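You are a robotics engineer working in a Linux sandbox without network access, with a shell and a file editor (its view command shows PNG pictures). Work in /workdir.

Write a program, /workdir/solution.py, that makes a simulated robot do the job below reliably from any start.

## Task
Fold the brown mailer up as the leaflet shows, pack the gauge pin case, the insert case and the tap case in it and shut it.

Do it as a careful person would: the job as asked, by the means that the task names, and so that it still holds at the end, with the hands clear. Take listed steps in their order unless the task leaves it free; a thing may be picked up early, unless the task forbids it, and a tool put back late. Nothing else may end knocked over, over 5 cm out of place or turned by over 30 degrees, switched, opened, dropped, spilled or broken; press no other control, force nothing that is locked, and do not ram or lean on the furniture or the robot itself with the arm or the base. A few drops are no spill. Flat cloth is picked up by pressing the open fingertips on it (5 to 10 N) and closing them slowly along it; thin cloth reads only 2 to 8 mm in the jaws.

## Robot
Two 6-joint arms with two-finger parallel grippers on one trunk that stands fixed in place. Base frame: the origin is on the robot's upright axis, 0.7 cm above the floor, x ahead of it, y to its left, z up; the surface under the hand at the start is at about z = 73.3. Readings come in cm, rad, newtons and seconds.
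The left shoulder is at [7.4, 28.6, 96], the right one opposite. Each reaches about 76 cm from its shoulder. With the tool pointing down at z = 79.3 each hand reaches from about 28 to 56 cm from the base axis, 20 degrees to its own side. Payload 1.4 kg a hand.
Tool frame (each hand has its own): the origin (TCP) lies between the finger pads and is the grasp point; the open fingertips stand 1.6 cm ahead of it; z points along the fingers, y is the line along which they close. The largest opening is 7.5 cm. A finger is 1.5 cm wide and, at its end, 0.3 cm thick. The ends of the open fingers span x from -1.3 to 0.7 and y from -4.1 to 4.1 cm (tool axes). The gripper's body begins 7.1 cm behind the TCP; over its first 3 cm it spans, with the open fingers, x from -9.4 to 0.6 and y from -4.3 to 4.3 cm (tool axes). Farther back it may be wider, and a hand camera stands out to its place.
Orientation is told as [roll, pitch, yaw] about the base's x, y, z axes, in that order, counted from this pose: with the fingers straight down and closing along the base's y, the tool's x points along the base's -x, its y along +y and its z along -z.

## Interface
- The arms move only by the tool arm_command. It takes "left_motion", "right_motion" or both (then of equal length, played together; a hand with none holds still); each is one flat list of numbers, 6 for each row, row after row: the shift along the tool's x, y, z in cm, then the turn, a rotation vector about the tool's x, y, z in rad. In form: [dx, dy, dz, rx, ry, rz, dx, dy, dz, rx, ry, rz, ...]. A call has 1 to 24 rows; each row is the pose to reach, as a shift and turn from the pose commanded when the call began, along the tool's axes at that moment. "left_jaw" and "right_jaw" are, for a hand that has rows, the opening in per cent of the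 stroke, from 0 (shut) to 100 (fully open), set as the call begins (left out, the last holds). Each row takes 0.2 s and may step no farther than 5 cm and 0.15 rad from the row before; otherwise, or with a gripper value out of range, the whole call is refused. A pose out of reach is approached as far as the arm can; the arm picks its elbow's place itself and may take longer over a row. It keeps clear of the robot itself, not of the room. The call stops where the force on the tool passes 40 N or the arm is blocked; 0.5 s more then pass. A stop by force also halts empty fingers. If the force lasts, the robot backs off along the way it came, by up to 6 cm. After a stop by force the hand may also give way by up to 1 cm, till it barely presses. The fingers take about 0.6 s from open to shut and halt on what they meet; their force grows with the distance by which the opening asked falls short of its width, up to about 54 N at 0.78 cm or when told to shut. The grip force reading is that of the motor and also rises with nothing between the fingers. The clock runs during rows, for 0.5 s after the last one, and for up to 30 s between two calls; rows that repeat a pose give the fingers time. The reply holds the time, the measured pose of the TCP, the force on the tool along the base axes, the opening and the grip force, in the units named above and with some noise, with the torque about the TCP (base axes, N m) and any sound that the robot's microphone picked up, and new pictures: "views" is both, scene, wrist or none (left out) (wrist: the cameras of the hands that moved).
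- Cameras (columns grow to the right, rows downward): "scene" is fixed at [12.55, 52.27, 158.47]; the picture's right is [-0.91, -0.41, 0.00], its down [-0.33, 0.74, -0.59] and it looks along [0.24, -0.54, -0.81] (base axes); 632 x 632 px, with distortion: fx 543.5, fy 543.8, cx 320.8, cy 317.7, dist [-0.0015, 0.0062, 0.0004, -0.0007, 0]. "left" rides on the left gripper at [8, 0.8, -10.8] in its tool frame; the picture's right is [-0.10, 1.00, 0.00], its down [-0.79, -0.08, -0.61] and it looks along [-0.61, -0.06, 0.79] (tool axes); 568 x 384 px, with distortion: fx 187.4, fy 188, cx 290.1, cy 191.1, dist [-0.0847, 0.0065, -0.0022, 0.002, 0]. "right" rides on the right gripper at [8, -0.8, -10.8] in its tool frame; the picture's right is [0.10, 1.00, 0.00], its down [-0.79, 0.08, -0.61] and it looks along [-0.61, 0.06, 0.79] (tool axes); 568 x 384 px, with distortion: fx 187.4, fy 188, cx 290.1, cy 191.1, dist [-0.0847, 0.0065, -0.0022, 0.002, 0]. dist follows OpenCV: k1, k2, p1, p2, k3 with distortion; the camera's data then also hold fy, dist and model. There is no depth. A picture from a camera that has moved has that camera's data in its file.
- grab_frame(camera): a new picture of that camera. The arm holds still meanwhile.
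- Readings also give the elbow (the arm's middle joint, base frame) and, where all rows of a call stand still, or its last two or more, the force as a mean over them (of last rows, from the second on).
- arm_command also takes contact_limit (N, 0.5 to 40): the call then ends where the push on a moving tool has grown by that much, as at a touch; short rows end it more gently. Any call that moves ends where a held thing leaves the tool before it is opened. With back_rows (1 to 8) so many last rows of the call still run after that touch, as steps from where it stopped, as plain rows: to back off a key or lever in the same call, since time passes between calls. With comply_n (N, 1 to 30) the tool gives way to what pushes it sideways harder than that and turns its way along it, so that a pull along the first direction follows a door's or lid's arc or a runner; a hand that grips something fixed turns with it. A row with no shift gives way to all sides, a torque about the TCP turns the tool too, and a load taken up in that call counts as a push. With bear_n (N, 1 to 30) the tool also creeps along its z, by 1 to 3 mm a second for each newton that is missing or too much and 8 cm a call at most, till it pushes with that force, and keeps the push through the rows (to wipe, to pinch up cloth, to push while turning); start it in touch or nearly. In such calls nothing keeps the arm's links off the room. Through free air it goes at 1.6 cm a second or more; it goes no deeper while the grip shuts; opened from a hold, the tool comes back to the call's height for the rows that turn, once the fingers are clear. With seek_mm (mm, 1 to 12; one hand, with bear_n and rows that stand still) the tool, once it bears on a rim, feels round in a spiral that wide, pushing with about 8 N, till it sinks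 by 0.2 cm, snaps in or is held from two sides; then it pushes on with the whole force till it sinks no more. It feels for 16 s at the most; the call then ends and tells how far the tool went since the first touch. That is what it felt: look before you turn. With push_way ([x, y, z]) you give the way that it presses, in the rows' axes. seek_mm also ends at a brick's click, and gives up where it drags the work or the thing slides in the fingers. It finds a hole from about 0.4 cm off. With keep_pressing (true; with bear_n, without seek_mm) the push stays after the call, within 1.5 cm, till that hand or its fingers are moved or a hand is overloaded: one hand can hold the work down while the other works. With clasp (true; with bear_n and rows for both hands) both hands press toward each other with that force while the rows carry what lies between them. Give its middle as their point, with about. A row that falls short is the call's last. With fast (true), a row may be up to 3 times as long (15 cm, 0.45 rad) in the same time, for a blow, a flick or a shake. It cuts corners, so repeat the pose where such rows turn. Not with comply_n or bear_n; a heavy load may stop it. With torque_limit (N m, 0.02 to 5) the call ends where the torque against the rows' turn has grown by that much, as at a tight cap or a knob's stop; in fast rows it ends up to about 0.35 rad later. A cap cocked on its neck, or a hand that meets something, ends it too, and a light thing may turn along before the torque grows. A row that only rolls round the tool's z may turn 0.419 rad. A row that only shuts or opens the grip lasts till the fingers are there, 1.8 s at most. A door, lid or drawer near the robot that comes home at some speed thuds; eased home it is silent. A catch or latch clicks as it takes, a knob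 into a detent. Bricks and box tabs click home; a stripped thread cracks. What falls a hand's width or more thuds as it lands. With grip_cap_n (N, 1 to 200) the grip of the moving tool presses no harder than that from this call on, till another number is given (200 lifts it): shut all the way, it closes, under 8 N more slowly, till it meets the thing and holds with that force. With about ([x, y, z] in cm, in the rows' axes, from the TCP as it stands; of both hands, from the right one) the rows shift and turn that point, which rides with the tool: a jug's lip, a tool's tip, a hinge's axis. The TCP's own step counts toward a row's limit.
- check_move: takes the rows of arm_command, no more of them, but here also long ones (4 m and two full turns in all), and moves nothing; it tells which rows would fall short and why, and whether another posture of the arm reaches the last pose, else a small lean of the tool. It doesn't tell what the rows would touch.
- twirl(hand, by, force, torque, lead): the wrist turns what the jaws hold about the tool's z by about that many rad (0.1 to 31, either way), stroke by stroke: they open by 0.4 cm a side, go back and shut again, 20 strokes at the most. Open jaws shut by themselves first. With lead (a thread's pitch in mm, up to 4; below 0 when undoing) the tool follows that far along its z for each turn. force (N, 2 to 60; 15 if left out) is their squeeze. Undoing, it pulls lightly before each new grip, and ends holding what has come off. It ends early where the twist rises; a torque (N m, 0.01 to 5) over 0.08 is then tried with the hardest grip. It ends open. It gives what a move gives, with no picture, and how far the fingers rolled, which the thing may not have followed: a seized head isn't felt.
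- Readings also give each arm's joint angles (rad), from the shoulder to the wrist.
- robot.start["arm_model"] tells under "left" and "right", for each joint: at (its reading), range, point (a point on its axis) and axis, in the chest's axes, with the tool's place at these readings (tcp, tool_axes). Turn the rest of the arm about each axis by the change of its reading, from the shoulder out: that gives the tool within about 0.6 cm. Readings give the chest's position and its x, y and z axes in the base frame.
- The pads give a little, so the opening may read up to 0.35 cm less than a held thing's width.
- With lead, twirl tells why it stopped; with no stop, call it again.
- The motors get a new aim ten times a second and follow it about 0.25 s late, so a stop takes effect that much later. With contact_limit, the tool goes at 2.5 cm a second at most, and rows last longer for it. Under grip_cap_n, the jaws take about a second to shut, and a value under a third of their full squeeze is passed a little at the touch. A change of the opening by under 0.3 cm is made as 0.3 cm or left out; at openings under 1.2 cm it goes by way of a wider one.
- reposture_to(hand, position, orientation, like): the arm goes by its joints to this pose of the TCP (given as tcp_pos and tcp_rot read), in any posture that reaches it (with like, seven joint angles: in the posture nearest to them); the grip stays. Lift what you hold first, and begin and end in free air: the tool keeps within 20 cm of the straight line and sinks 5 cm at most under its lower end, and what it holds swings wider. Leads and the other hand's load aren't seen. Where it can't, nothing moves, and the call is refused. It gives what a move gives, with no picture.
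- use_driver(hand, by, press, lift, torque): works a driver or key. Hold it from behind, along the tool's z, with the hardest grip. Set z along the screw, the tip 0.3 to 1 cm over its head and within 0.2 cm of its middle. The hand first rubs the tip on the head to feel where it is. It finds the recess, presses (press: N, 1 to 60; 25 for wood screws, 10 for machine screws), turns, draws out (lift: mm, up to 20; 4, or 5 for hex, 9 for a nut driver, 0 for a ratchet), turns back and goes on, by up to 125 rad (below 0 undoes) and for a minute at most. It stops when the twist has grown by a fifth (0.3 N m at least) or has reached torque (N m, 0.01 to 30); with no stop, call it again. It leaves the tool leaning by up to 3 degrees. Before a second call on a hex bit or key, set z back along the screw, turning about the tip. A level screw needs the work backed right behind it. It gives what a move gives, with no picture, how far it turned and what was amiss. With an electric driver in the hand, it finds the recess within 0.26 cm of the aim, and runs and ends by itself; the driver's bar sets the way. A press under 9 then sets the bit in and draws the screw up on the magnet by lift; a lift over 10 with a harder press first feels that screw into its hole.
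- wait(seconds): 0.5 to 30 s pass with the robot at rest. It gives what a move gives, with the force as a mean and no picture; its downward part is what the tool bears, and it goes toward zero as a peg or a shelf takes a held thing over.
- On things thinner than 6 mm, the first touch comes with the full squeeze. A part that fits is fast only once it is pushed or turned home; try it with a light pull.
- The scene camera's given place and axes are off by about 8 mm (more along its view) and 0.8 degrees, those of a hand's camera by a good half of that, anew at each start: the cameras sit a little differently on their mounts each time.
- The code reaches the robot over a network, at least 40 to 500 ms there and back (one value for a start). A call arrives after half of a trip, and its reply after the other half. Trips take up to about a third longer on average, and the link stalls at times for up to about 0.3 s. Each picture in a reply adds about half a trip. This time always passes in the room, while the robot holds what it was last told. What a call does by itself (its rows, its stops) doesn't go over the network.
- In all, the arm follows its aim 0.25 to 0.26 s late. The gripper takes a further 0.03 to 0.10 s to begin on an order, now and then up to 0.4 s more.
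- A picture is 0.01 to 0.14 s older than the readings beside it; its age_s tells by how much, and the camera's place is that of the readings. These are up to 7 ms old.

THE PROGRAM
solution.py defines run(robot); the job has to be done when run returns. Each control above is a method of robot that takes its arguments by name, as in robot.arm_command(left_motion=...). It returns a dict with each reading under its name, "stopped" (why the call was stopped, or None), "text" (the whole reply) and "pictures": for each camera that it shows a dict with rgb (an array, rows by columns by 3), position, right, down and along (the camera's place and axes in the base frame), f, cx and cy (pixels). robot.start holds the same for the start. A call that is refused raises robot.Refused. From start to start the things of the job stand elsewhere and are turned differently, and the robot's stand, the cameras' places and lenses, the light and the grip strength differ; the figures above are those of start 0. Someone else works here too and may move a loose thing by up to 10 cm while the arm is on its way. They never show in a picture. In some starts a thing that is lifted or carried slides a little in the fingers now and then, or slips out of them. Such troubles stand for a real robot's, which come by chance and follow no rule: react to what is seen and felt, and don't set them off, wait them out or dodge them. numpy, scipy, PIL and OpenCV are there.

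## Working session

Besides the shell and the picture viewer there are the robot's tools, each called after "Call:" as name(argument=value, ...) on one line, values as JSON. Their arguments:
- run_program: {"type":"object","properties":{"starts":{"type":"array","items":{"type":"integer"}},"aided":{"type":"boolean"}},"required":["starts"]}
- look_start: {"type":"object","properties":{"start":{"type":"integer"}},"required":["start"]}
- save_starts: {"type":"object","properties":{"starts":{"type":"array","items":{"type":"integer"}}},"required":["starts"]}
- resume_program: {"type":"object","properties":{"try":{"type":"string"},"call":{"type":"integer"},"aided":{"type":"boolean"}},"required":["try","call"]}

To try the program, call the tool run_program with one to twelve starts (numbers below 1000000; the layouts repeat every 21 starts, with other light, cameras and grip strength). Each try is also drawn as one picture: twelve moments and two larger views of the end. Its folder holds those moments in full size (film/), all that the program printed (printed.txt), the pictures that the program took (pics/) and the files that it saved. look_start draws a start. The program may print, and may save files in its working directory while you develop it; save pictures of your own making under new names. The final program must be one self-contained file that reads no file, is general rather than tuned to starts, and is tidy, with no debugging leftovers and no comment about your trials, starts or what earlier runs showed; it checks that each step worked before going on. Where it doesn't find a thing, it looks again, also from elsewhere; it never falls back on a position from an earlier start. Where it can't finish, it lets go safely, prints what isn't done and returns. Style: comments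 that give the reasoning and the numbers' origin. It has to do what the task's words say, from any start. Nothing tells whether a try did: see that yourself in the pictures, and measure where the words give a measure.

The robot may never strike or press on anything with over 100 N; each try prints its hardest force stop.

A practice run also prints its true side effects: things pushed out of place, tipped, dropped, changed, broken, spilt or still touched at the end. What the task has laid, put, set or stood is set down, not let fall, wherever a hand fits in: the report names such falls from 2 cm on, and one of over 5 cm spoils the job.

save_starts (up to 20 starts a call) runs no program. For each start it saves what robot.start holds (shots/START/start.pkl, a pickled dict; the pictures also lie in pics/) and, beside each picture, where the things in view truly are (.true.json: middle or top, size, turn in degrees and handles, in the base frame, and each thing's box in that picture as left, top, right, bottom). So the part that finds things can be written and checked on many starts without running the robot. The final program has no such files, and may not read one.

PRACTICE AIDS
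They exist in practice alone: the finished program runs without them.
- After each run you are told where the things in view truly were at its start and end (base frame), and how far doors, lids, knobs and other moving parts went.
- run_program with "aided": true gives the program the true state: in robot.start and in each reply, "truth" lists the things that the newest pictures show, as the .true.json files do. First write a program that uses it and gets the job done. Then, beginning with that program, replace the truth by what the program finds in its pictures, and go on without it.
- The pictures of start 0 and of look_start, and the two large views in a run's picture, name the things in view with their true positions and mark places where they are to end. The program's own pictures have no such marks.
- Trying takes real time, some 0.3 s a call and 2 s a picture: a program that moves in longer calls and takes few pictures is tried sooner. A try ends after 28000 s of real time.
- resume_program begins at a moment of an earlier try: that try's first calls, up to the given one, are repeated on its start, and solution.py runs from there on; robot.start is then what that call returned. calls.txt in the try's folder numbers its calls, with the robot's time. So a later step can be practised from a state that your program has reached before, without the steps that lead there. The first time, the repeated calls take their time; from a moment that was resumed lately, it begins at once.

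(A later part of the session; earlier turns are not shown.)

```bash
cd /workdir; cat src/a_base.py src/c_motion.py
```

```text
"""Folds a flat mailer, packs three cases in it and shuts it.

Lengths are in cm, forces in N, joint angles in rad and crease angles in degrees.
"""
import itertools
from collections import namedtuple
from functools import partial

import cv2
import numpy as np
from scipy.spatial.transform import Rotation

UP = np.array([0.0, 0.0, 1.0])
SIDE = {"left": 1, "right": -1}
OTHER = {"left": "right", "right": "left"}


class Trouble(Exception):
    """A step cannot be done as things stand."""


# ------------------------------------------------------------------ geometry

def vec(*parts):
    return np.array(parts, float)


def unit(v):
    v = np.asarray(v, float)
    return v / (np.linalg.norm(v, axis=-1, keepdims=True) + 1e-12)


def norm(v):
    return np.linalg.norm(v, axis=-1)


def dot(a, b):
    return (a * b).sum(-1)


def sind(a):
    return np.sin(np.radians(a))


def cosd(a):
    return np.cos(np.radians(a))


def wrap(a):
    return (a + np.pi) % (2 * np.pi) - np.pi


def turn(rotvec):
    return Rotation.from_rotvec(rotvec).as_matrix()


def turn_of(matrix):
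    return Rotation.from_matrix(matrix).as_rotvec()


def axes(z, x):
    """Axes with the given z, and x as near to the given one as may be."""
    z = unit(z)
    x = unit(np.asarray(x, float) - z * np.dot(x, z))
    return np.c_[x, np.cross(z, x), z]


# ------------------------------------------------------------------ the arms

# A hand's pose is that of the point midway between the fingertips, TIP ahead of the TCP.
# push and twist are the force and the torque that it is to put on the work there.
Pose = namedtuple("Pose", "p R push twist", defaults=(np.zeros(3), np.zeros(3)))
TIP = 1.6
STROKE = 7.5

# Link lengths and joint ranges, as robot.start["arm_model"] gives them.
SHOULDER = vec(6, 30, 96)
UPPER_ARM, FOREARM, WRIST_LINK, ELBOW_ZERO = 26.4, 25.225, 7.4, 1.811
WRIST = vec(-4.4, 0, -16.63 - TIP)
Q_LOW = vec(-2.58, -1.535, 0.035, -1.535, 0.035, -2.059)
Q_HIGH = vec(3.01, 2.059, 3.054, 1.535, 3.106, 2.059)

Chain = namedtuple("Chain", "p R points axes")


def chain(side, q):
    """The tip's pose, and a point on and the direction of each joint axis; q is (..., 6)."""
    s = SIDE[side]
    q1, q2, q3, q4, q5, q6 = np.moveaxis(np.asarray(q, float), -1, 0)[..., None]
    out = np.cos(q1) * vec(1, 0, 0) - s * np.sin(q1) * vec(0, 1, 0)
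    across = np.cos(q1) * vec(0, 1, 0) + s * np.sin(q1) * vec(1, 0, 0)

    def rising(a):
        return np.cos(a) * out + np.sin(a) * UP

    root = SHOULDER * [1, s, 1] + 0 * out
    shoulder = root + 2 * out
    elbow = shoulder + UPPER_ARM * rising(np.pi / 2 - q2)
    knuckle = elbow + FOREARM * rising(ELBOW_ZERO - q2 - q3)
    pitch = np.pi / 2 - q2 - q3 - q4
    wrist = knuckle + WRIST_LINK * rising(pitch)
    pivot = rising(pitch + np.pi / 2)
    z = np.sin(q5) * rising(pitch) - s * np.cos(q5) * across
    level = np.sin(q5) * across + s * np.cos(q5) * rising(pitch)
    x = -np.cos(q6) * pivot - s * np.sin(q6) * level
    y = np.cos(q6) * level - s * np.sin(q6) * pivot
    R = np.stack([x, y, z], -1)
    return Chain(wrist - R @ WRIST, R, np.stack([root, shoulder, elbow, knuckle, wrist, wrist], -2),
                 np.stack([-s * UP + 0 * out, across, across, across, s * pivot, -s * z], -2))


def joints_for(side, p, R):
    """Joint angles for tip poses, and how far (rad) they stay inside the arm's limits."""
    s = SIDE[side]
    x, y, z = np.moveaxis(R, -1, 0)
    wrist = p + R @ WRIST - SHOULDER * [1, s, 1]
    out = unit(wrist * [1, 1, 0])
    pitch = np.arctan2(dot(z, out), -z[..., 2]) - np.pi / 2
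    pivot = -np.sin(pitch)[..., None] * out + np.cos(pitch)[..., None] * UP
    far = dot(wrist, out) - 2 - WRIST_LINK * np.cos(pitch)
    high = wrist[..., 2] - WRIST_LINK * np.sin(pitch)
    span = np.hypot(far, high)
    bend = np.arccos(np.clip((span ** 2 - UPPER_ARM ** 2 - FOREARM ** 2) / (2 * UPPER_ARM * FOREARM), -1, 1))
    rise = np.arctan2(high, far) + np.arctan2(FOREARM * np.sin(bend), UPPER_ARM + FOREARM * np.cos(bend))
    q2 = np.pi / 2 - rise
    q3 = ELBOW_ZERO - np.pi / 2 + bend
    q = np.stack([-s * np.arctan2(out[..., 1], out[..., 0]), q2, q3, np.pi / 2 - pitch - q2 - q3,
                  np.arccos(np.clip(s * np.cross(z, out)[..., 2], -1, 1)),
                  np.arctan2(-s * dot(y, pivot), -dot(x, pivot))], -1)
    return q, np.minimum(np.minimum(q - Q_LOW, Q_HIGH - q).min(-1), (UPPER_ARM + FOREARM - span) / 10)


def jacobian(side, q):
    """The tip's shift (cm) and turn for one rad of each joint, 6 x 6."""
    c = chain(side, q)
    return np.r_[np.cross(c.axes, c.p - c.points).T, c.axes.T]


def beads(a, b, count, radius):
    """A row of spheres (x, y, z, r) from a to b."""
    centres = np.linspace(a, b, count, axis=-2)
    return np.concatenate([centres, np.full(centres.shape[:-1] + (1,), radius)], -1)


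# Spheres that fill the hand, in the tip's axes, sized from the robot's description and its
# pictures. A finger is a flat triangle: straight on the camera's side, with a heel opposite.
FINGER = np.vstack([beads((0.4, 0.15, -0.15), (-0.4, 0.15, -0.15), 2, 0.15),
                    beads((0.35, 0.25, -1.3), (-1.5, 0.25, -1.3), 3, 0.25),
                    beads((0.25, 0.35, -2.6), (-2.7, 0.35, -2.6), 3, 0.35),
                    beads((0, 0.65, -4.3), (-4.4, 0.65, -4.3), 4, 0.65),
                    beads((-0.5, 1.1, -7), (-8.3, 1.1, -7), 5, 1.2)])
PALM = np.vstack([beads((-0.5, y, -9.6), (-8.3, y, -9.6), 4, 1.5) for y in (-3.2, 0, 3.2)]
                 + [beads((-4.4, 0, -12.5), (-4.4, 0, -19), 3, 3.3), [(-8.3, 0, -12, 1.6)],
                    beads((0, 0, -13.9), (6, 0, -13.5), 4, 1.0), [(8.7, 0, -13.3, 2.2)]])
TIP_BEADS = 2 * np.count_nonzero(FINGER[:, 2] > -2)
FINGER_BEADS = 2 * len(FINGER)
HAND_BEADS = FINGER_BEADS + len(PALM)


def arm_beads(side, q, opening, *load):
    """Spheres that fill the fingers from the tips on, the rest of the hand and the arm, in that order."""
    c = chain(side, q)
    finger = FINGER + [0, opening / 2, 0, 0]
    local = np.vstack([np.hstack([finger, finger * [1, -1, 1, 1]]).reshape(-1, 4), PALM, *load])
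    centres = local[:, :3] @ np.swapaxes(c.R, -1, -2) + c.p[..., None, :]
    hand = np.concatenate([centres, 0 * centres[..., :1] + local[:, 3:]], -1)
    _, shoulder, elbow, knuckle, wrist, _ = np.moveaxis(c.points, -2, 0)
    motor = SIDE[side] * c.axes[..., 4, :]
    along = unit(knuckle - elbow)
    crank = elbow + 5.8 * np.cross(along, c.axes[..., 1, :]) + 1.4 * along
    return np.concatenate([hand, beads(wrist + 3.5 * motor, wrist + 7 * motor, 2, 3.5),
                           beads(knuckle, knuckle, 1, 4.4), beads(knuckle, crank, 7, 3.5),
                           beads(crank, elbow, 2, 5.2), beads(elbow, (elbow + shoulder) / 2, 4, 3.5)], -2)


# ------------------------------------------------------------------ the mailer

HALF_CARD = 0.15
HALF_DEPTH = 5.4   # from the floor's middle to the front and back creases
HALF_WIDTH = 9.8   # to the side creases
HEIGHT = 5.8

Panel = namedtuple("Panel", "parent outward crease outline")


def blank_panels():
    """The flat blank, measured in its pictures.

    The origin is the floor's middle, y points to the lid, and left is -x. A panel hangs on its
    parent by a crease that lies `crease` from the origin, square to `outward`.
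    """
    def mirror(outline):
        return [(-x, y) for x, y in reversed(outline)]

    def flip(outline):
        return [(x, -y) for x, y in reversed(outline)]

    def whole(half):
        return half + mirror(half)

    ear = [(9.5, 5.68), (14.2, 5.68), (14.5, 6.0), (14.5, 9.5), (12.0, 10.85), (9.5, 11.08)]
    inner = [(21.98, 1.7), (22.25, 1.8), (22.25, 3.8), (21.98, 3.9), (21.98, 4.82), (16.3, 5.15)]
    wing = [(8.7, 11.5), (10.4, 12.1), (11.7, 13.2), (12.9, 14.8), (13.6, 16.3), (13.6, 19.3), (8.7, 21.1)]
    rows = {
        "floor": (None, (0, 1), 0, whole([(9.8, -5.4), (9.8, 5.4)])),
        "front wall": ("floor", (0, -1), 5.4,
                       whole([(0.55, -10.25), (0.95, -10.65), (1.1, -11.2), (9.5, -11.2), (9.5, -5.4)])),
        "back wall": ("floor", (0, 1), 5.4, whole([(9.5, 5.4), (9.5, 11.2)])),
        "lid": ("back wall", (0, 1), 11.2, whole([(8.7, 11.2), (8.7, 21.7)])),
        "tuck flap": ("lid", (0, 1), 21.7,
                      whole([(8.35, 21.7), (8.15, 25.0), (7.8, 25.95), (7.2, 26.55), (6.3, 26.9)])),
    }
    for side, s, place in (("right", 1, list), ("left", -1, mirror)):
        rows[side + " front ear"] = ("front wall", (s, 0), 9.5, place(flip(ear)))
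        rows[side + " back ear"] = ("back wall", (s, 0), 9.5, place(ear))
        rows[side + " outer wall"] = ("floor", (s, 0), 9.8,
                                      place([(9.8, -5.55), (15.6, -5.55), (15.6, 5.55), (9.8, 5.55)]))
        rows[side + " wall top"] = (side + " outer wall", (s, 0), 15.6,
                                    place([(15.6, -5.2), (16.3, -5.2), (16.3, 5.2), (15.6, 5.2)]))
        rows[side + " inner wall"] = (side + " wall top", (s, 0), 16.3, place(flip(inner) + inner))
        rows[side + " lid wing"] = ("lid", (s, 0), 8.7, place(wing))
    return {name: Panel(parent, vec(*outward, 0), crease, np.c_[outline, np.zeros(len(outline))])
            for name, (parent, outward, crease, outline) in rows.items()}


PANELS = blank_panels()
NAMES = list(PANELS)
CREASES = NAMES[1:]
# Maps of the blank at 1 mm a cell, with its origin at cell 300: each panel, and the distance to it.
PANEL_MASKS = np.array([cv2.fillPoly(np.zeros((600, 600), np.uint8), [np.int32(panel.outline[:, :2] * 10 + 300.5)], 1)
                        for panel in PANELS.values()]) > 0
PANEL_AWAY = np.array([cv2.distanceTransform(np.uint8(~mask), cv2.DIST_L2, 5) / 10 for mask in PANEL_MASKS])


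class Mailer:
    """The floor's place p and axes R, and the angle of each crease."""

    def __init__(self, p, R, angles=None):
        self.p, self.R = p, R
        self.angles = {**dict.fromkeys(CREASES, 0.0), **(angles or {})}
        self.place = vec(p[0], p[1], np.arctan2(R[1, 0] - R[0, 1], R[0, 0] + R[1, 1]))
        self.frames = {"floor": (p, R)}
        for name in CREASES:
            parent, outward, crease, _ = PANELS[name]
            origin, M = self.frames[parent]
            bend = cv2.Rodrigues(np.radians(self.angles[name]) * vec(outward[1], -outward[0], 0))[0]
            self.frames[name] = (origin + M @ (outward - bend @ outward) * crease, M @ bend)
        self.origins = np.array([self.frames[name][0] for name in NAMES])
        self.axes = np.array([self.frames[name][1] for name in NAMES])

    def bent(self, angles):
        return Mailer(self.p, self.R, {**self.angles, **angles})

    def put(self, place):
        return Mailer(vec(place[0], place[1], self.p[2]), turn(place[2] * UP), self.angles)

    def tilted(self, degrees, about, lift=0.0):
        """Turned by a rotation vector about a point, both in the floor's axes, and then lifted."""
        R = self.R @ turn(np.radians(degrees))
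        return Mailer(self.point(about) - R @ vec(*about) + lift * UP, R, self.angles)

    def point(self, local, panel="floor"):
        origin, M = self.frames[panel]
        return origin + np.asarray(local, float) @ M.T

    def spread(self, points, panels):
        """Where points of the blank are, each on the panel with the given number."""
        return self.origins[panels] + np.einsum("nij,nj->ni", self.axes[panels], points)

    def pose(self, tip, z, x, push=(0, 0, 0), twist=(0, 0, 0), panel="floor"):
        """A hand's pose, given in the axes of one panel."""
        M = self.frames[panel][1]
        return Pose(self.point(tip, panel), M @ axes(z, x), M @ vec(*push), M @ vec(*twist))

    def distance(self, points):
        """From each point to each panel."""
        local = np.einsum("...nj,njk->...nk", points[..., None, :] - self.origins, self.axes)
        x, y = np.moveaxis(np.clip(local[..., :2] * 10 + 300.5, 0, 599).astype(int), -1, 0)
        aside = PANEL_AWAY[np.arange(len(NAMES)), y, x] + np.maximum(abs(local[..., :2]).max(-1) - 30, 0)
        return np.hypot(aside, local[..., 2]) - HALF_CARD


# ------------------------------------------------------------------ moving

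# The joints are springs with friction. Each stops short of its aim by LAG (rad) and gives way
# by 1 rad for STIFFNESS (N cm), so aims are set ahead by the lag and by the load to be borne.
LAG = vec(5.5, 20, 14, 14, 13.5, 13) / 1000
STIFFNESS = vec(8000, 8000, 8000, 1200, 1000, 1000)
FINGERS_DOWN = np.diag([-1.0, 1.0, -1.0])
CHEST_LOW, CHEST_HIGH = vec(-10, -42, 84), vec(16, 42, 89.5)
ARM_GAP = 2.0   # the robot refuses to bring its arms much nearer to each other than this


def between(a, b, share):
    return Pose(a.p + (b.p - a.p) * share, a.R @ turn(turn_of(a.R.T @ b.R) * share),
                a.push + (b.push - a.push) * share, a.twist + (b.twist - a.twist) * share)


def apart(a, b):
    return norm(a.p - b.p), norm(turn_of(a.R.T @ b.R))


def shifted(pose, by):
    return Pose(pose.p + by, pose.R)


def gap_between(spheres, others):
    centres = spheres[..., :3]
    square = dot(centres, centres)[..., None] - 2 * centres @ others[:, :3].T + dot(others[:, :3], others[:, :3])
    return ((np.sqrt(abs(square)) - others[:, 3]).min(-1, initial=99) - spheres[..., 3]).min(-1)


def card_gap(spheres, mailer):
    return (mailer.distance(spheres[..., :3]).min(-1) - spheres[..., 3]).min(-1)


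def chest_gap(spheres):
    return (norm(spheres[..., :3] - np.clip(spheres[..., :3], CHEST_LOW, CHEST_HIGH)) - spheres[..., 3]).min(-1)


class Arm:
    """What one arm reads, where it is wanted, and what it has been told for that."""

    def __init__(self, side, reply):
        self.side = side
        self.read(reply)
        self.told = self.goal = self.reading
        self.loaded = self.q.copy()
        self.heading = np.zeros(6)
        self.lead = np.array([-LAG, LAG])
        self.load = np.zeros((0, 4))   # beads of a case in the jaws, in the tip's axes

    def read(self, reply):
        R = Rotation.from_euler("xyz", reply[self.side + "_tcp_rot"]).as_matrix() @ FINGERS_DOWN
        self.reading = Pose(reply[self.side + "_tcp_pos"] + TIP * R[:, 2], R)
        self.q = np.delete(reply[self.side + "_joint angles"], 2)   # the third entry is no real joint
        self.opening = reply[self.side + "_gripper_width"]
        self.force = np.array(reply[self.side + "_wrist_force"])

    def ahead(self):
        return self.lead.mean(0) + self.heading * (self.lead[1] - self.lead[0]) / 2

    def aim_for(self, goal, offset):
        """The pose to command next so that the hand truly comes to the goal."""
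        q, room = joints_for(self.side, goal.p, goal.R)
        if room < -0.03:
            raise Trouble(f"the {self.side} hand cannot reach {goal.p.round()}")
        loaded = q - offset + jacobian(self.side, q).T @ np.r_[goal.push, goal.twist] / STIFFNESS
        self.heading = np.clip(self.heading + (loaded - self.loaded) / 0.003, -1, 1)
        self.loaded, self.goal = loaded, goal
        return Pose(*chain(self.side, np.clip(loaded + self.ahead(), Q_LOW + 0.01, Q_HIGH - 0.01))[:2])

    def learn(self, in_the_open):
        """Corrects the lead by what is still missing after a move. A miss too large for friction means
        a touch; in the open it means that the robot, after a stop, counts from a pose of its own."""
        miss = self.loaded - self.q
        if abs(miss).max() < 0.03:
            self.lead += 0.8 * miss * [self.heading < -0.9, self.heading > 0.9]
            middle = np.clip(self.lead.mean(0), -0.025, 0.025)
            half = np.clip((self.lead[1] - self.lead[0]) / 2, 0.5 * LAG, 1.8 * LAG)
            self.lead = np.array([middle - half, middle + half])
        elif in_the_open:
            self.lead = np.array([-LAG, LAG])
            self.told = Pose(*chain(self.side, self.q + self.ahead())[:2])


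class Cell:
    """The robot together with what is known of its surroundings."""

    def __init__(self, robot):
        self.robot = robot
        self.arms = {side: Arm(side, robot.start) for side in SIDE}
        self.tracker = Tracker(robot.start, {side: arm.reading for side, arm in self.arms.items()})
        self.bench = self.tracker.bench
        self.obstacles = {"leaflet": np.zeros((0, 4))}
        self.cases = {}
        self.free = np.ones(PLAN.shape[:2], bool)   # where on the bench things may lie
        self.match = 0.0                            # how much of the mailer's outline the last look found
        self.clicks = 0
        self.take(robot.start)

    @property
    def mailer(self):
        return self.tracker.mailer

    def take(self, reply):
        self.reply = reply
        self.clicks += "click" in reply["text"]
        for side, arm in self.arms.items():
            arm.read(reply)

    def joints(self, side):
        return self.arms[side].q + self.tracker.offset(side)

    def pose(self, side):
        """Where the hand truly is, as far as is known."""
        return Pose(*chain(side, self.joints(side))[:2])

    def beads(self, side):
        return arm_beads(side, self.joints(side), self.arms[side].opening)

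    def views(self, *cameras):
        for side, arm in self.arms.items():
            self.tracker.moved_to(side, arm.q)
        spheres = np.vstack([self.beads(side) for side in SIDE])
        return [self.tracker.view(name, self.robot.grab_frame(camera=name)["pictures"][name], spheres)
                for name in cameras or ("left", "right", "scene")]

    def move(self, paths, speed=5.0, jaws=None, **options):
        """Takes hands along straight lines through their lists of poses, in step, at so many
        cm/s (a radian counts as 14 cm). jaws gives openings in cm. False if the robot stopped."""
        jaws = jaws or {}
        legs = max(len(path) for path in paths.values())
        aims = {side: [self.arms[side].told] for side in paths}
        for leg in range(legs):
            ends = {side: (self.arms[side].goal, path[min(leg, len(path) - 1)]) for side, path in paths.items()}
            length = max(max(apart(a, b)[0] + 0.3 * norm(a.push - b.push), 14 * apart(a, b)[1])
                         for a, b in ends.values())
            count = int(length / (0.2 * speed)) + 1
            for share in np.arange(1, count + 1) / count:
                steps = {side: (aims[side][-1], self.arms[side].aim_for(between(a, b, share), self.tracker.offset(side)))
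                         for side, (a, b) in ends.items()}
                # A row may step 5 cm and 0.15 rad at most.
                parts = int(max(max(apart(a, b)[0] / 4.5, apart(a, b)[1] / 0.135) for a, b in steps.values())) + 1
                for side, (a, b) in steps.items():
                    aims[side] += [between(a, b, k / parts) for k in range(1, parts + 1)]
        aims = {side: rows[1:] for side, rows in aims.items()}
        while any(aims.values()):
            # Rotation vectors get ambiguous near half a turn, so a call turns by 2 rad at most.
            count = min([24] + [k for side, rows in aims.items() for k, row in enumerate(rows[:24])
                                if apart(self.arms[side].told, row)[1] > 2])
            if not self.send({side: rows[:count] for side, rows in aims.items()}, jaws, options):
                return False
            aims, jaws = {side: rows[count:] for side, rows in aims.items()}, {}
        return True

    def send(self, aims, jaws, options):
        call = {side + "_jaw": float(np.clip(100 * opening / STROKE, 0, 100)) for side, opening in jaws.items()}
        for side, rows in aims.items():
            p, R = self.arms[side].told[:2]
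            call[side + "_motion"] = [float(v) for row in rows for v in np.r_[
                (row.p - TIP * row.R[:, 2] - p + TIP * R[:, 2]) @ R, turn_of(R.T @ row.R)]]
        self.take(self.robot.arm_command(**call, **options))
        cut_short = bool(self.reply["stopped"]) or "out of reach" in self.reply["text"]
        for side, rows in aims.items():
            arm = self.arms[side]
            arm.told = rows[-1]
            if self.reply["stopped"] or f"{side} hand out of reach" in self.reply["text"]:
                arm.told, arm.goal, arm.loaded = arm.reading, self.pose(side), arm.q
        return not cut_short

    def grip(self, side, opening, **options):
        """Sets the jaws and gives them a second."""
        self.move({side: [self.arms[side].goal] * 4}, jaws={side: opening}, **options)
        return self.arms[side].opening

    def wait(self, seconds):
        self.take(self.robot.wait(seconds=seconds))

    def settle(self, *sides, within=0.12):
        """Works off what friction has left of a move through free air."""
        for attempt in range(4):
            off = [side for side in sides if apart(self.pose(side), self.arms[side].goal)[0] > within]
            for side in off:
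                arm = self.arms[side]
                arm.learn(self.clearance(side, self.joints(side), arm.opening) > 2)
                wanted = joints_for(side, *arm.goal[:2])[0] - self.tracker.offset(side)
                arm.heading = np.where(abs(wanted - arm.q) > 0.002, np.sign(wanted - arm.q), arm.heading)
                arm.loaded = wanted
            if not off:
                return
            self.move({side: [self.arms[side].goal] * 2 for side in off})

    def clearance(self, side, q, opening):
        """The least gap between an arm at the postures q and all else."""
        spheres = arm_beads(side, q, opening, self.arms[side].load)
        others = np.vstack([self.beads(OTHER[side]) + [0, 0, 0, ARM_GAP - 1.5], *self.obstacles.values()])
        return np.min([chest_gap(spheres), gap_between(spheres, others), self.work_gap(spheres, self.mailer)], 0)

    def bench_gap(self, spheres):
        return (spheres[..., 2] - spheres[..., 3]).min(-1) - self.bench.z

    def work_gap(self, spheres, mailer):
        return np.minimum(self.bench_gap(spheres), card_gap(spheres, mailer))

    def route(self, side, start, end, opening):
        """Postures from start to end that keep 2.5 cm from everything, except next to the two ends."""
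        tight = self.clearance(side, np.array([start, end]), opening)

        def line(a, b, step=0.035):
            return np.linspace(a, b, int(norm((a - b) * [1, 1, 1, 0.6, 0.5, 0.3]) / step) + 2)

        def free(a, b):
            for q in (line(a, b, 0.15), line(a, b)):
                need = np.minimum(tight[0] + 5 * norm(q - start), tight[1] + 5 * norm(q - end)) - 0.4
                if (self.clearance(side, q, opening) < np.minimum(need, 2.5)).any():
                    return False
            return True

        # Two trees of free straight lines grow from the ends till one line joins them.
        rng = np.random.default_rng(0)
        trees, way = ([[start]], [[end]]), [start, end] if free(start, end) else None
        for attempt in range(600):
            if way:
                break
            own, other = trees[attempt % 2], trees[1 - attempt % 2]
            branch = own[rng.integers(len(own))]
            toward = (PARKED, (start + end) / 2)[rng.integers(2)]
            q = branch[-1] + (toward - branch[-1]) * rng.random() + rng.normal(0, rng.uniform(0.05, 0.45), 6)
            q = np.clip(q, Q_LOW + 0.08, Q_HIGH - 0.08)
            if free(branch[-1], q):
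                own.append(branch + [q])
                partner = min(other, key=lambda known: norm(known[-1] - q))
                if free(q, partner[-1]):
                    way = (own[-1] + partner[::-1])[::1 - 2 * (attempt % 2)]
        if not way:
            raise Trouble(f"no free way for the {side} hand")
        k = 1
        while k < len(way) - 1:
            if free(way[k - 1], way[k + 1]):
                del way[k]
            else:
                k += 1
        return np.concatenate([line(a, b, 0.06)[1:] for a, b in zip(way, way[1:])])

    def doorstep(self, side, pose, opening):
        """A pose with more room round it than a tight one has, a straight step away."""
        ways = unit([-pose.R[:, 2], *(way for way in itertools.product((-1, 0, 1), (-1, 0, 1), (0, 1)) if any(way))])
        q, room = joints_for(side, pose.p + ways[:, None] * np.linspace(0, 3.5, 6)[:, None], pose.R)
        gaps = np.where(room > 0, self.clearance(side, q, opening), -9)
        best = np.argmax(gaps.mean(1) + 3 * gaps[:, 1:].min(1))
        return shifted(pose, 3.5 * ways[best]) if gaps[best, 0] < min(3, gaps[best, -1] - 0.5) else pose

    def travel(self, side, goal, opening=None):
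        """Takes a hand through free air to a pose, around whatever is in the way."""
        arm, here = self.arms[side], self.pose(side)
        q, room = joints_for(side, goal.p, goal.R)
        if room < 0:
            raise Trouble(f"the {side} hand cannot reach {goal.p.round()}")
        width = max(arm.opening, opening or 0)
        first, last = self.doorstep(side, here, arm.opening), self.doorstep(side, goal, width)
        start, end = (np.clip(joints_for(side, pose.p, pose.R)[0], Q_LOW, Q_HIGH) for pose in (first, last))
        way = chain(side, self.route(side, start, end, width))
        self.tracker.moved_to(side, q - self.tracker.offset(side))
        legs = [([first], 8, {})] * (first is not here)
        legs += [([Pose(p, R) for p, R in zip(way.p, way.R)], 22, {} if opening is None else {side: opening})]
        for path, speed, jaws in legs + [([goal], 8, {})] * (last is not goal):
            if not self.move({side: path}, speed, jaws):
                raise Trouble(f"the {side} hand was stopped on its way")
        self.settle(side, within=0.8)


# A posture high up on the arm's own side, from which its camera overlooks the middle of the bench.
PARKED = joints_for("left", vec(37, 17, 97), axes((0.3, -0.45, -1), (-0.6, 1, 0)))[0]
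```

```bash
cd /workdir; cat src/e_plan.py src/g_sides.py
```

```text
# ------------------------------------------------------------------ planning

# A stroke of work is a list of keys: a hand's pose and opening, the mailer's shape by then, and
# the other hand's pose while it holds the mailer. A way to do a stroke names the working hand,
# and makes the keys for a given mailer.
Key = namedtuple("Key", "pose opening mailer hold", defaults=(None,))
Way = namedtuple("Way", "side make")

PLACES = np.array(list(itertools.product(np.arange(30, 55, 2.0), np.arange(-20, 25, 4.0),
                                         np.radians(np.arange(-210, 31, 10)))))
BLANK_MIDDLE = vec(0, 4.5, 0)   # centre of the least circle round the flat blank


def ways(make, sides=SIDE, **choices):
    return [Way(side, partial(make, **dict(zip(choices, values))))
            for values in itertools.product(*choices.values()) for side in sides]


def stacked(keys):
    return np.array([key.pose.p for key in keys]), np.array([key.pose.R for key in keys])


def ease(cell, side, p, R):
    """How freely an arm passes through poses (..., K): its least room at the joints' limits
    (0.1 rad counts 1) and at the chest (1 is 2 cm). A low fingertip must be over the bench."""
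    q, room = joints_for(side, p, R)
    over_bench = np.where(p[..., 2] < cell.bench.z + 0.6, cell.bench.inward(p) - 4, 9)
    result = np.minimum(10 * room, over_bench).min(-1) - 9.0 * (abs(np.diff(q[..., 5])) > 2).any(-1)
    result, some = np.array(result), result > 0
    result[some] = np.minimum(result[some], chest_gap(arm_beads(side, q[some], 0)).min(-1) - 1)
    return result


def swept(side, keys):
    """The arm's beads at each key."""
    postures = joints_for(side, *stacked(keys))[0] if keys else []
    return [arm_beads(side, q, key.opening) for q, key in zip(postures, keys)]


def margin(cell, side, keys, first=FINGER_BEADS):
    """A stroke's least room to spare, from the bead `first` on. 1 is just enough, 3 plenty."""
    result = min(ease(cell, side, *stacked(keys)), 3)
    if result > 0:
        for spheres, key in zip(swept(side, keys), keys):
            # The beads stand out a little beyond the hand, and card may be brushed.
            result = min(result, 0.5 + 2 * cell.bench_gap(spheres[first:]), 1.7 + 2 * card_gap(spheres[first:], key.mailer),
                         gap_between(spheres, cell.obstacles["leaflet"]) - 1)
    return result


def holding(keys):
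    """The same stroke as the holding hand sees it."""
    return [Key(key.hold, 0.3, key.mailer) for key in keys if key.hold]


def working(keys):
    return [key for key in keys if key.pose]


def joint_margin(cell, side, keys):
    """The margin of both hands, and between them."""
    result, both = margin(cell, side, working(keys)), [key for key in working(keys) if key.hold]
    if both and result > 0:
        gaps = map(gap_between, swept(side, both), swept(OTHER[side], holding(both)))
        result = min(result, margin(cell, OTHER[side], holding(keys)), min(gaps) - ARM_GAP - 0.5)
    return result


def ranked(cell, options, mailer):
    """(margin, way) for the ways that will do, the best first."""
    rated = [(joint_margin(cell, way.side, way.make(mailer)), way) for way in options]
    return sorted((pair for pair in rated if pair[0] >= 1), key=lambda pair: -min(pair[0], 2.5))


def will_do(cell, options, mailer):
    return any(joint_margin(cell, way.side, way.make(mailer)) > 1.3 for way in options)


def carried_to(mailer, places, points):
    """Where points that ride with the mailer come to lie for each of its places."""
    spin = turn((places[:, 2:] - mailer.place[2]) * UP)
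    return (points - mailer.p * [1, 1, 0]) @ spin.transpose(0, 2, 1) + places[:, None] * [1, 1, 0], spin


def ease_at(cell, side, keys, places):
    if not keys:
        return 9
    p, R = stacked(keys)
    p, spin = carried_to(cell.mailer, places, p)
    return ease(cell, side, p, spin[:, None] @ R)


def outline_beads(mailer, places):
    points = carried_to(mailer, places, mailer.spread(EDGE_POINT[::6], EDGE_PANEL[::6]))[0]
    return np.concatenate([points, 0.5 + 0 * points[..., :1]], -1)


def standing_room(cell, mailer, places):
    """How well the mailer stays on the bench and off the leaflet at each place; 1 is enough."""
    room = cell.bench.inward(carried_to(mailer, places, mailer.point([BLANK_MIDDLE / 2]))[0][:, 0]) - 7.5
    return np.minimum(room, [gap_between(spheres, cell.obstacles["leaflet"][::6]) - 1
                             for spheres in outline_beads(mailer, places)])


def arrange(cell, *strokes):
    """The best way to do the first stroke, with no case in its path. If there is none, the mailer
    is moved, to a place that suits the other strokes as well if that can be."""
    for attempt in range(16):
        mailer = cell.mailer
        here = ranked(cell, strokes[0], mailer)
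        if here:
            side, keys = here[0][1].side, here[0][1].make(mailer)
            hands = [*swept(side, working(keys)), *swept(OTHER[side], holding(keys))]
            if make_room(cell, hands, [key.mailer for key in keys]):
                continue
            return here[0][1]
        room = np.minimum(standing_room(cell, mailer, PLACES) + 1, 3)
        for options in strokes:
            some, best = room > 1, 0
            for way in options:
                keys = way.make(mailer)
                best = np.maximum(best, np.minimum(ease_at(cell, way.side, working(keys), PLACES[some]),
                                                   ease_at(cell, OTHER[way.side], holding(keys), PLACES[some])))
            room[some] = np.minimum(room[some], best)
        cost = norm((PLACES - mailer.place)[:, :2]) / 12 + abs(wrap(PLACES[:, 2] - mailer.place[2])) - 1.5 * room
        order = [k for k in np.argsort(cost) if room[k] > 1.2]
        goal = next((PLACES[k] for k in order[:30] + order[30::5]
                     if all(will_do(cell, options, mailer.put(PLACES[k])) for options in strokes)), None)
        if goal is not None:
            (carry if mailer.angles["front wall"] > 70 else drag)(cell, goal)
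        elif len(strokes) > 1:
            strokes = strokes[:-1]
        else:
            break
    raise Trouble("the mailer cannot be brought within reach")


def watching(cell, side, target, swing):
    """A pose high up, with the arm swung so many degrees inward, whose camera faces the target."""
    out = vec(cosd(swing), -SIDE[side] * sind(swing), 0)
    tip = SHOULDER * [1, SIDE[side], 0] + 32 * out + (cell.bench.z + 23) * UP
    sight = unit((target - tip) * [1, 1, 0])
    return Pose(tip, axes(0.25 * out + 0.25 * sight - UP, -sight - 0.7 * out))


def stand_by(cell, side, keys=(), target=None):
    """Takes an idle hand out of the way of the other hand's keys, to where it can watch."""
    others = np.vstack([cell.beads(OTHER[side]), *swept(OTHER[side], keys)])
    for swing in range(20, -70, -15):
        pose = watching(cell, side, cell.mailer.p if target is None else target, swing)
        spheres = swept(side, [Key(pose, STROKE, None)])[0]
        if min([gap_between(spheres, others) - ARM_GAP - 2, cell.work_gap(spheres, cell.mailer)]
               + [cell.work_gap(spheres, key.mailer) for key in keys]) > 3:
            break
    if apart(pose, cell.pose(side))[0] > 2:
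        cell.travel(side, pose)


def approach(cell, way):
    """Brings a hand to its first key, and corrects it by what the cameras see from there.
    Returns the keys for the mailer as it now lies."""
    keys = way.make(cell.mailer)
    cell.travel(way.side, keys[0].pose, None if len(cell.arms[way.side].load) else keys[0].opening)
    look(cell)
    fresh = way.make(cell.mailer)
    if apart(fresh[0].pose, keys[0].pose)[0] > 1.5:
        raise Trouble("the mailer is not where it was")
    cell.move({way.side: [fresh[0].pose]})
    cell.settle(way.side)
    return fresh


def follow(cell, side, keys, speed=4.0, **options):
    if not cell.move({side: [key.pose for key in keys]}, speed, **options):
        raise Trouble(f"the {side} hand was stopped")


def withdraw(cell, side, far=3.0, opening=None):
    """Takes the load off a hand and draws it back along its fingers."""
    goal = cell.arms[side].goal
    if opening is not None:
        cell.move({side: [shifted(goal, 0)]}, 8)
        cell.grip(side, opening)
    cell.move({side: [shifted(goal, 0), shifted(goal, -far * goal.R[:, 2])]}, 8)


# Where the jaws pinch a long wall or its ear: how far along, and how steeply the fingers come in.
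Grasp = namedtuple("Grasp", "panel along slant camera")


def grasp_pose(mailer, grasp, back=0.0, press=0.0, balance=0.0):
    """The hand on a wall. It presses the floor onto the bench `balance` in from that wall's crease."""
    s = 1 if "back" in grasp.panel else -1
    fingers = vec(-grasp.camera * cosd(grasp.slant), -s * sind(grasp.slant), 0)
    pose = mailer.pose(vec(grasp.along, s * (HALF_DEPTH + 3.4), 0) - back * fingers, fingers, (grasp.camera, 0, 0),
                       panel=grasp.panel)
    answer = mailer.point((np.clip(grasp.along, -9, 9), s * (HALF_DEPTH - balance), 0))
    return Pose(pose.p, pose.R, -press * UP, np.cross(answer - pose.p, -press * UP))


def pinch(cell, side):
    if cell.grip(side, 0, grip_cap_n=200) < 0.12:   # card reads 0.26
        withdraw(cell, side, 4, 2.6)
        raise Trouble(f"the {side} hand has missed the card")


def riding(pose, panel, before, after):
    """A pose that keeps its place on a panel while the mailer changes."""
    origin, M = before.frames[panel]
    return after.pose((pose.p - origin) @ M, pose.R[:, 2] @ M, pose.R[:, 0] @ M, panel=panel)


def squared(mailer):
    return mailer.bent({"front wall": 90})


def hold_keys(mailer, grasp):
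    """The first keys of a two-handed stroke: the holder comes down on the front wall and sets it upright."""
    return [Key(None, 0, shape, grasp_pose(shape, grasp, back))
            for shape, back in ((mailer, 4), (mailer, 0), (squared(mailer), 0))]


def take_hold(cell, way):
    """The other hand pinches the front wall. Returns the way that is left for the working hand."""
    holder = OTHER[way.side]
    stand_by(cell, way.side, holding(way.make(cell.mailer)))
    keys = approach(cell, Way(holder, lambda mailer: [key._replace(opening=2.6) for key in holding(way.make(mailer))]))
    follow(cell, holder, keys[1:2])
    pinch(cell, holder)
    follow(cell, holder, keys[2:3])
    cell.settle(holder, within=0.2)
    cell.tracker.assume({"front wall": 90}, 1.5)
    look(cell, shift=1.5)
    return Way(way.side, lambda mailer: working(way.make(mailer)))


# ------------------------------------------------------------------ moving the mailer

DRAG_PRESS = 8.0        # clearly more than the joints' friction
BENCH_FRICTION = 0.5
DRAG_SPOTS = [vec(x, y, HALF_CARD) for x, y in ((-19, 0), (19, 0), (-12.5, 0), (12.5, 0), (0, 0), (-6, -8), (6, -8),
                                                (-6, 8), (6, 8), (-6, 17), (6, 17), (0, 24))]


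def upright(side, tip, push=(0, 0, 0)):
    """The hand pointing down with its camera toward its shoulder; far out it leans to reach."""
    out = (tip - SHOULDER * [1, SIDE[side], 1]) * [1, 1, 0]
    lean = np.clip((norm(out) - 36) * 1.5, 0, 50)
    return Pose(tip, axes(sind(lean) * unit(out) - cosd(lean) * UP, -out), vec(*push))


def drag_keys(side, mailer, places, spot):
    tips = carried_to(mailer, places, mailer.point([spot]))[0][:, 0]
    pushes = DRAG_PRESS * (BENCH_FRICTION * unit(np.gradient(tips, axis=0)) - UP)
    poses = [upright(side, tips[0] + 2 * UP), upright(side, tips[0]), upright(side, tips[0], -DRAG_PRESS * UP)]
    poses += [upright(side, tip, push) for tip, push in zip(tips, pushes)]
    poses += [upright(side, tips[-1], -DRAG_PRESS * UP), upright(side, tips[-1]), upright(side, tips[-1] + 3 * UP)]
    return [Key(pose, 0, mailer.put(place)) for pose, place in zip(poses, [places[0]] * 3 + [*places] + [places[-1]] * 3)]


def legs_toward(cell, goal):
    """Rows of places that lead toward a goal and keep the mailer on the bench, the longest first."""
    mailer = cell.mailer
    start, end = mailer.point(BLANK_MIDDLE), mailer.put(goal).point(BLANK_MIDDLE)
    swing = wrap(goal[2] - mailer.place[2])
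    least = min(standing_room(cell, mailer, mailer.place[None])[0] - 0.3, 0.5)
    detours = sorted(itertools.product((-8, -4, 0, 4, 8), (-12, -6, 0, 6, 12), [0]), key=norm)
    for limit, detour in [(2.4, detours[0]), *itertools.product((1.3, 0.9, 0.5, 0.0), detours)]:
        shares = np.linspace(0, 1, 6)[:, None]
        yaws = mailer.place[2] + np.clip(swing, -limit, limit) * shares
        places = start + (end + detour - start) * shares - turn(yaws * UP) @ BLANK_MIDDLE
        places[:, 2:] = yaws
        if standing_room(cell, mailer, places).min() >= least and norm((places[-1] - places[0]) * [1, 1, 15]) > 0.5:
            yield places


def plan_drag(cell, goal):
    """The longest drag toward a place that two fingertips can make: its places, and both hands' keys."""
    mailer = cell.mailer
    spots = [spot for spot in DRAG_SPOTS if mailer.distance(mailer.point(spot)).min() < 0.1]
    for places in legs_toward(cell, goal):
        strokes = {side: [drag_keys(side, mailer, places, spot) for spot in spots] for side in SIDE}
        strokes = [[(keys, swept(side, keys)) for keys in strokes[side] if margin(cell, side, keys, TIP_BEADS) > 1]
                   for side in SIDE]
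        pairs = [(norm(left[1].pose.p - right[1].pose.p), left, right)
                 for (left, own), (right, other) in itertools.product(*strokes)
                 if min(map(gap_between, own, other)) > ARM_GAP + 2]
        span, left, right = max(pairs, key=lambda pair: pair[0], default=(0, 0, 0))
        if span > 17:   # wide enough to turn the blank with little force
            return places, {"left": left, "right": right}
    raise Trouble("the blank cannot be dragged from where it lies")


def drag(cell, goal):
    places, strokes = plan_drag(cell, goal)
    if make_room(cell, [], map(cell.mailer.put, places)):
        return
    print('  drag',cell.mailer.place*[1,1,57.3],places[-1]*[1,1,57.3],'goal',goal*[1,1,57.3])
    for side in sorted(SIDE, key=lambda side: -gap_between(swept(side, strokes[side])[0], cell.beads(OTHER[side]))):
        cell.travel(side, strokes[side][0].pose, 0)
    look(cell)
    if norm((cell.mailer.place - places[0]) * [1, 1, 0]) + 20 * abs(wrap(cell.mailer.place - places[0])[2]) < 1.5:
        cell.move({side: [key.pose for key in keys] for side, keys in strokes.items()}, 7)
        cell.tracker.expect(cell.mailer.put(places[-1]), 2)
        look(cell, shift=4)
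        tell(cell,f'dragged {cell.match:.2f}')


def carry_keys(mailer, places, along, slant, camera):
    grasp = Grasp("front wall", along, slant, camera)
    shapes = [mailer, mailer, *map(mailer.put, places[1:]), mailer.put(places[-1])]
    return [Key(grasp_pose(shape, grasp, back), 2.6, shape) for shape, back in zip(shapes, [4] + [0] * len(places) + [4])]


def carry(cell, goal):
    """Once the front wall stands, one hand slides the mailer by it."""
    for places in legs_toward(cell, goal):
        options = ways(partial(carry_keys, places=places), slant=(75, 60, 90), along=(-4, 4), camera=(-1, 1))
        for _, way in ranked(cell, options, cell.mailer)[:1]:
            if make_room(cell, swept(way.side, way.make(cell.mailer)), map(cell.mailer.put, places)):
                return
            print('  carry',way.side,{k:v for k,v in way.make.keywords.items() if k!='places'},places[-1]*[1,1,57.3],'goal',goal*[1,1,57.3])
            stand_by(cell, OTHER[way.side], way.make(cell.mailer))
            keys = approach(cell, way)
            follow(cell, way.side, keys[1:2])
            pinch(cell, way.side)
            follow(cell, way.side, keys[2:-1], 8); hand(cell,way.side,'carried')
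            withdraw(cell, way.side, 4, 2.6)
            cell.tracker.expect(keys[-1].mailer, 2)
            look(cell, shift=3)
            tell(cell,f'carried {cell.match:.2f}')
            return
    raise Trouble("the mailer cannot be carried from where it stands")


# ------------------------------------------------------------------ the ears and side walls

def holds(side):
    """Where the other hand may hold the front wall, well away from the working one."""
    s = SIDE[side]
    return [Grasp("front wall", 5.0 * s, slant, camera * s) for slant, camera in ((60, 1), (45, 1), (110, -1))]


def sided_ways(make, side, **choices):
    return ways(partial(make, side=side), [side], **choices)


def hem_keys(mailer, flap, hand, top):
    """Folds a flap far over with little load on the rest of the mailer. With the jaws open, one
    finger sweeps it past the upright and moves in over it; the jaws then shut on flap and parent,
    till the flap stands at `top` degrees. hand(angle) gives the point of the crease that the
    finger circles and, in the floor's axes, the hand's axes."""
    parent, outward = PANELS[flap][:2]
    opening, inward, start = 5.3, 2.7, mailer.angles[flap]
    gap = inward * np.tan(np.radians(180 - top)) + 2 * HALF_CARD

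    def key(out, over, angle, jaws=opening, back=0.0):
        """out and over place the leading finger's pad, at the corner that is 0.35 ahead of its tip."""
        at, R = hand(angle)
        R = mailer.R @ R
        leading = R[:, 1] * np.sign(R[:, 1] @ mailer.frames[parent][1][:, 2])
        tip = mailer.point(at + (out + 0.35) * outward + over * UP, parent) - jaws / 2 * leading - back * R[:, 2]
        return Key(Pose(tip, R), jaws, mailer.bent({flap: max(angle, start)}))

    behind = min(5 * sind(start), 0) - 1.4
    keys = [key(4.2, behind, 0, back=3), key(4.2, behind, 0)]
    keys += [key(reach * cosd(angle), reach * sind(angle) - 0.4, angle) for angle, reach in ((30, 4), (60, 3.7), (90, 3.3))]
    keys += [key(-inward, 2.9, 130), key(-inward, gap - HALF_CARD, top, gap), key(-inward, 2.9, 130)]
    return keys + [key(1.5, 2.9, 90), key(3, 2.9, 90, back=4)]


def hem(cell, way):
    side = way.side
    keys = approach(cell, way)
    follow(cell, side, keys[1:-4])
    cell.settle(side, within=0.25); hand(cell,side,'over')
    follow(cell, side, keys[-4:-3], 1, jaws={side: keys[-4].opening}, grip_cap_n=15)
    cell.wait(DWELL); hand(cell,side,'squeezed'); snap(cell,'squeezed',side)
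    follow(cell, side, keys[-3:], 6, jaws={side: keys[-1].opening})
    expect_rest(cell, keys[-4].mailer)


def with_hold(keys, mailer, held):
    return hold_keys(mailer, held) + [key._replace(hold=grasp_pose(squared(key.mailer), held)) for key in keys]


def ear_keys(mailer, side, wall, camera, roll, held):
    """The sweep goes by the ear's lower corner. Pushed higher up, the ear would tip its wall over
    and jam on the side wall."""
    s, up = SIDE[side], PANELS[wall + " wall"].outward

    def hand(angle):
        height, slant = (np.interp(angle, (0, 50, 110), values) for values in ((1.1, 1.3, 2.8), (50, 49, 40)))
        return (vec(-9.5 * s, 0, 0) + (HALF_DEPTH + height) * up,
                axes((s * cosd(slant), 0, -sind(slant)), (0, -roll, camera)))

    return with_hold(hem_keys(squared(mailer), f"{side} {wall} ear", hand, 148), mailer, held)


def ear_ways(side, wall):
    return sided_ways(partial(ear_keys, wall=wall), side, camera=(1, -1), roll=(0, 0.15), held=holds(side))


def side_fold(side, outer, top, inner):
    return {side + " outer wall": outer, side + " wall top": top, side + " inner wall": inner}


LOCKED = (89.6, 78.5, 101)   # the tabs bottom out before the wall's top is level


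def side_keys(mailer, side, lean, held):
    """The holder rolls the mailer so that a finger gets under the inner wall. That finger lifts the
    outer wall against the ears, rolls the inner wall over them and pushes it down. The tabs then
    ride on the floor; the jaws clamp both walls and roll inward, which shears the inner one home."""
    s = SIDE[side]

    def key(shape, tip, steep, opening=0.0, press=0.0, torque=0.0, finger=1):
        """The tip is that of the leading finger (1) or of the trailing one (-1)."""
        fingers = cosd(lean) * vec(s * cosd(steep), 0, -sind(steep)) + vec(0, sind(lean), 0)
        middle = tip - finger * opening / 2 * vec(s * sind(steep), 0, cosd(steep))
        return Key(mailer.pose(middle, fingers, (0, -1, 0), -press * UP, (0, s * torque, 0)), opening, shape)

    def pushing(fold, wall, along, *hand, **more):
        shape = mailer.bent(fold)
        return key(shape, (shape.point((-along * s, -1, -0.4), side + wall) - mailer.p) @ mailer.R, *hand, **more)

    if mailer.angles[side + " inner wall"] < 25:
        flat = mailer.angles[side + " outer wall"] < 12
        rolled = mailer.tilted((0, 9 * s * flat, 0), (HALF_WIDTH * s, 0, 0))
        keys = [key(rolled, vec(-24.5 * s, -1, 1.8), 38), key(rolled, vec(-19 * s, -1, 1.3), 38)]
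        keys += [pushing(side_fold(side, outer, outer / 6, outer / 6), " inner wall", 19.3, max(38, 0.9 * outer))
                 for outer in (18, 36, 54, 72, 90)]
        keys += [pushing(side_fold(side, 90, roll, roll), " inner wall", 19.3, 90, 4.5, press)
                 for roll, press in ((32, 1), (45, 4), (57, 4))]
    else:
        # A wall that has sprung open again is pushed up by the trailing finger.
        start = mailer.angles[side + " outer wall"]
        keys = [pushing({side + " outer wall": outer}, " outer wall", 14.3, 45, 5.5, finger=-1)
                for outer in np.linspace(max(start - 20, 15), 90, 4)]
        keys[0] = keys[0]._replace(mailer=mailer)
        keys += [pushing(side_fold(side, 90, 60, 65), " outer wall", 13.8, 70, 5.5, 2, finger=-1)]
    done = mailer.bent(side_fold(side, *LOCKED))
    keys += [key(done, vec(-10.05 * s, -1, z), 90, opening, press, finger=-1)
             for z, opening, press in ((3.2, 4.5, 3), (2.8, 3.0, 2), (3.3, 1.6, 0))]
    # Three layers are 0.9 thick; asked for 0.75, the jaws press with some 30 N.
    keys += [key(done, vec(-9.85 * s, -1, 3.3), steep, 0.75, press, torque, finger=-1)
             for steep, press, torque in ((90, 0, 0), (103, 9, 110))]
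    keys += [key(done, vec(-10.95 * s, -1, z), 90, 3.0, finger=-1) for z in (3.3, 8.5)]
    return with_hold(keys, mailer, held)


def side_ways(side):
    return sided_ways(side_keys, side, lean=(25, 35), held=holds(side))


def later_strokes():
    return [options for side in SIDE for options in (ear_ways(side, "front"), ear_ways(side, "back"), side_ways(side))]


def let_go(cell, side):
    withdraw(cell, side, 4, 2.6)


def fold_ear(cell, side, wall):
    way = arrange(cell, ear_ways(side, wall), *later_strokes()); print('  ear',side,way.make.keywords)
    hem(cell, take_hold(cell, way))
    let_go(cell, OTHER[side])
    cell.tracker.assume({name: min(cell.mailer.angles[name], 87) for name in ("front wall", "back wall")}, 4)
    look(cell, anywhere(f"{side} {wall} ear", -20, 120), shift=1.5); tell(cell,f'{cell.match:.2f}')


def work_jaws(cell, side, keys, speed=3.0):
    """Follows keys with their openings. The robot stops when card slips in the jaws; here it is meant to."""
    for opening, run in itertools.groupby(keys, lambda key: key.opening):
        path = [key.pose for key in run]
        for attempt in range(4):
            if cell.move({side: path + path[-1:] * 2}, speed, {side: opening}, grip_cap_n=200):
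                break
            if "left the tool" not in cell.reply["text"]:
                raise Trouble(f"the {side} hand was stopped")
            path = path[-1:]
        hand(cell,side); snap(cell,f'grip {cell.reply[side+"_grasp_force"]}',side)


def fold_side(cell, side):
    way = arrange(cell, side_ways(side)); print('  side',side,way.make.keywords)
    holder, clicks = OTHER[side], cell.clicks
    keys = approach(cell, take_hold(cell, way))
    level = cell.arms[holder].goal
    cell.move({holder: [riding(level, "floor", cell.mailer, keys[0].mailer)]})
    cell.settle(holder, within=0.2)
    follow(cell, side, keys[1:2])
    cell.move({side: [keys[2].pose], holder: [level]}, 4)
    cell.tracker.assume(side_fold(side, *LOCKED), 1)
    work_jaws(cell, side, keys[3:-5])
    loose, clamped, rolled = keys[-5:-2]
    for effort in (1.0, 1.3, 1.6):
        harder = rolled._replace(pose=between(clamped.pose, rolled.pose, effort))
        work_jaws(cell, side, [loose, *[clamped] * 5, *[harder] * 4])
        # The jaws open as the load comes off: rolling back in their grip would draw the tabs out.
        work_jaws(cell, side, [keys[-2]._replace(opening=2.4)], 8)
        if cell.clicks > clicks:
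            break
    work_jaws(cell, side, keys[-1:])
    let_go(cell, holder)
    cell.tracker.assume({"front wall": 89.5, "back wall": 88.5}, 1)
    sprung = [side_fold(side, outer, 0.6 * roll, roll) for outer in range(0, 61, 6) for roll in (0, 20, 45, 65)]
    look(cell, *[sprung + [side_fold(side, *LOCKED)]] * (cell.clicks == clicks), shift=1.5); tell(cell,f'{cell.match:.2f}')
```

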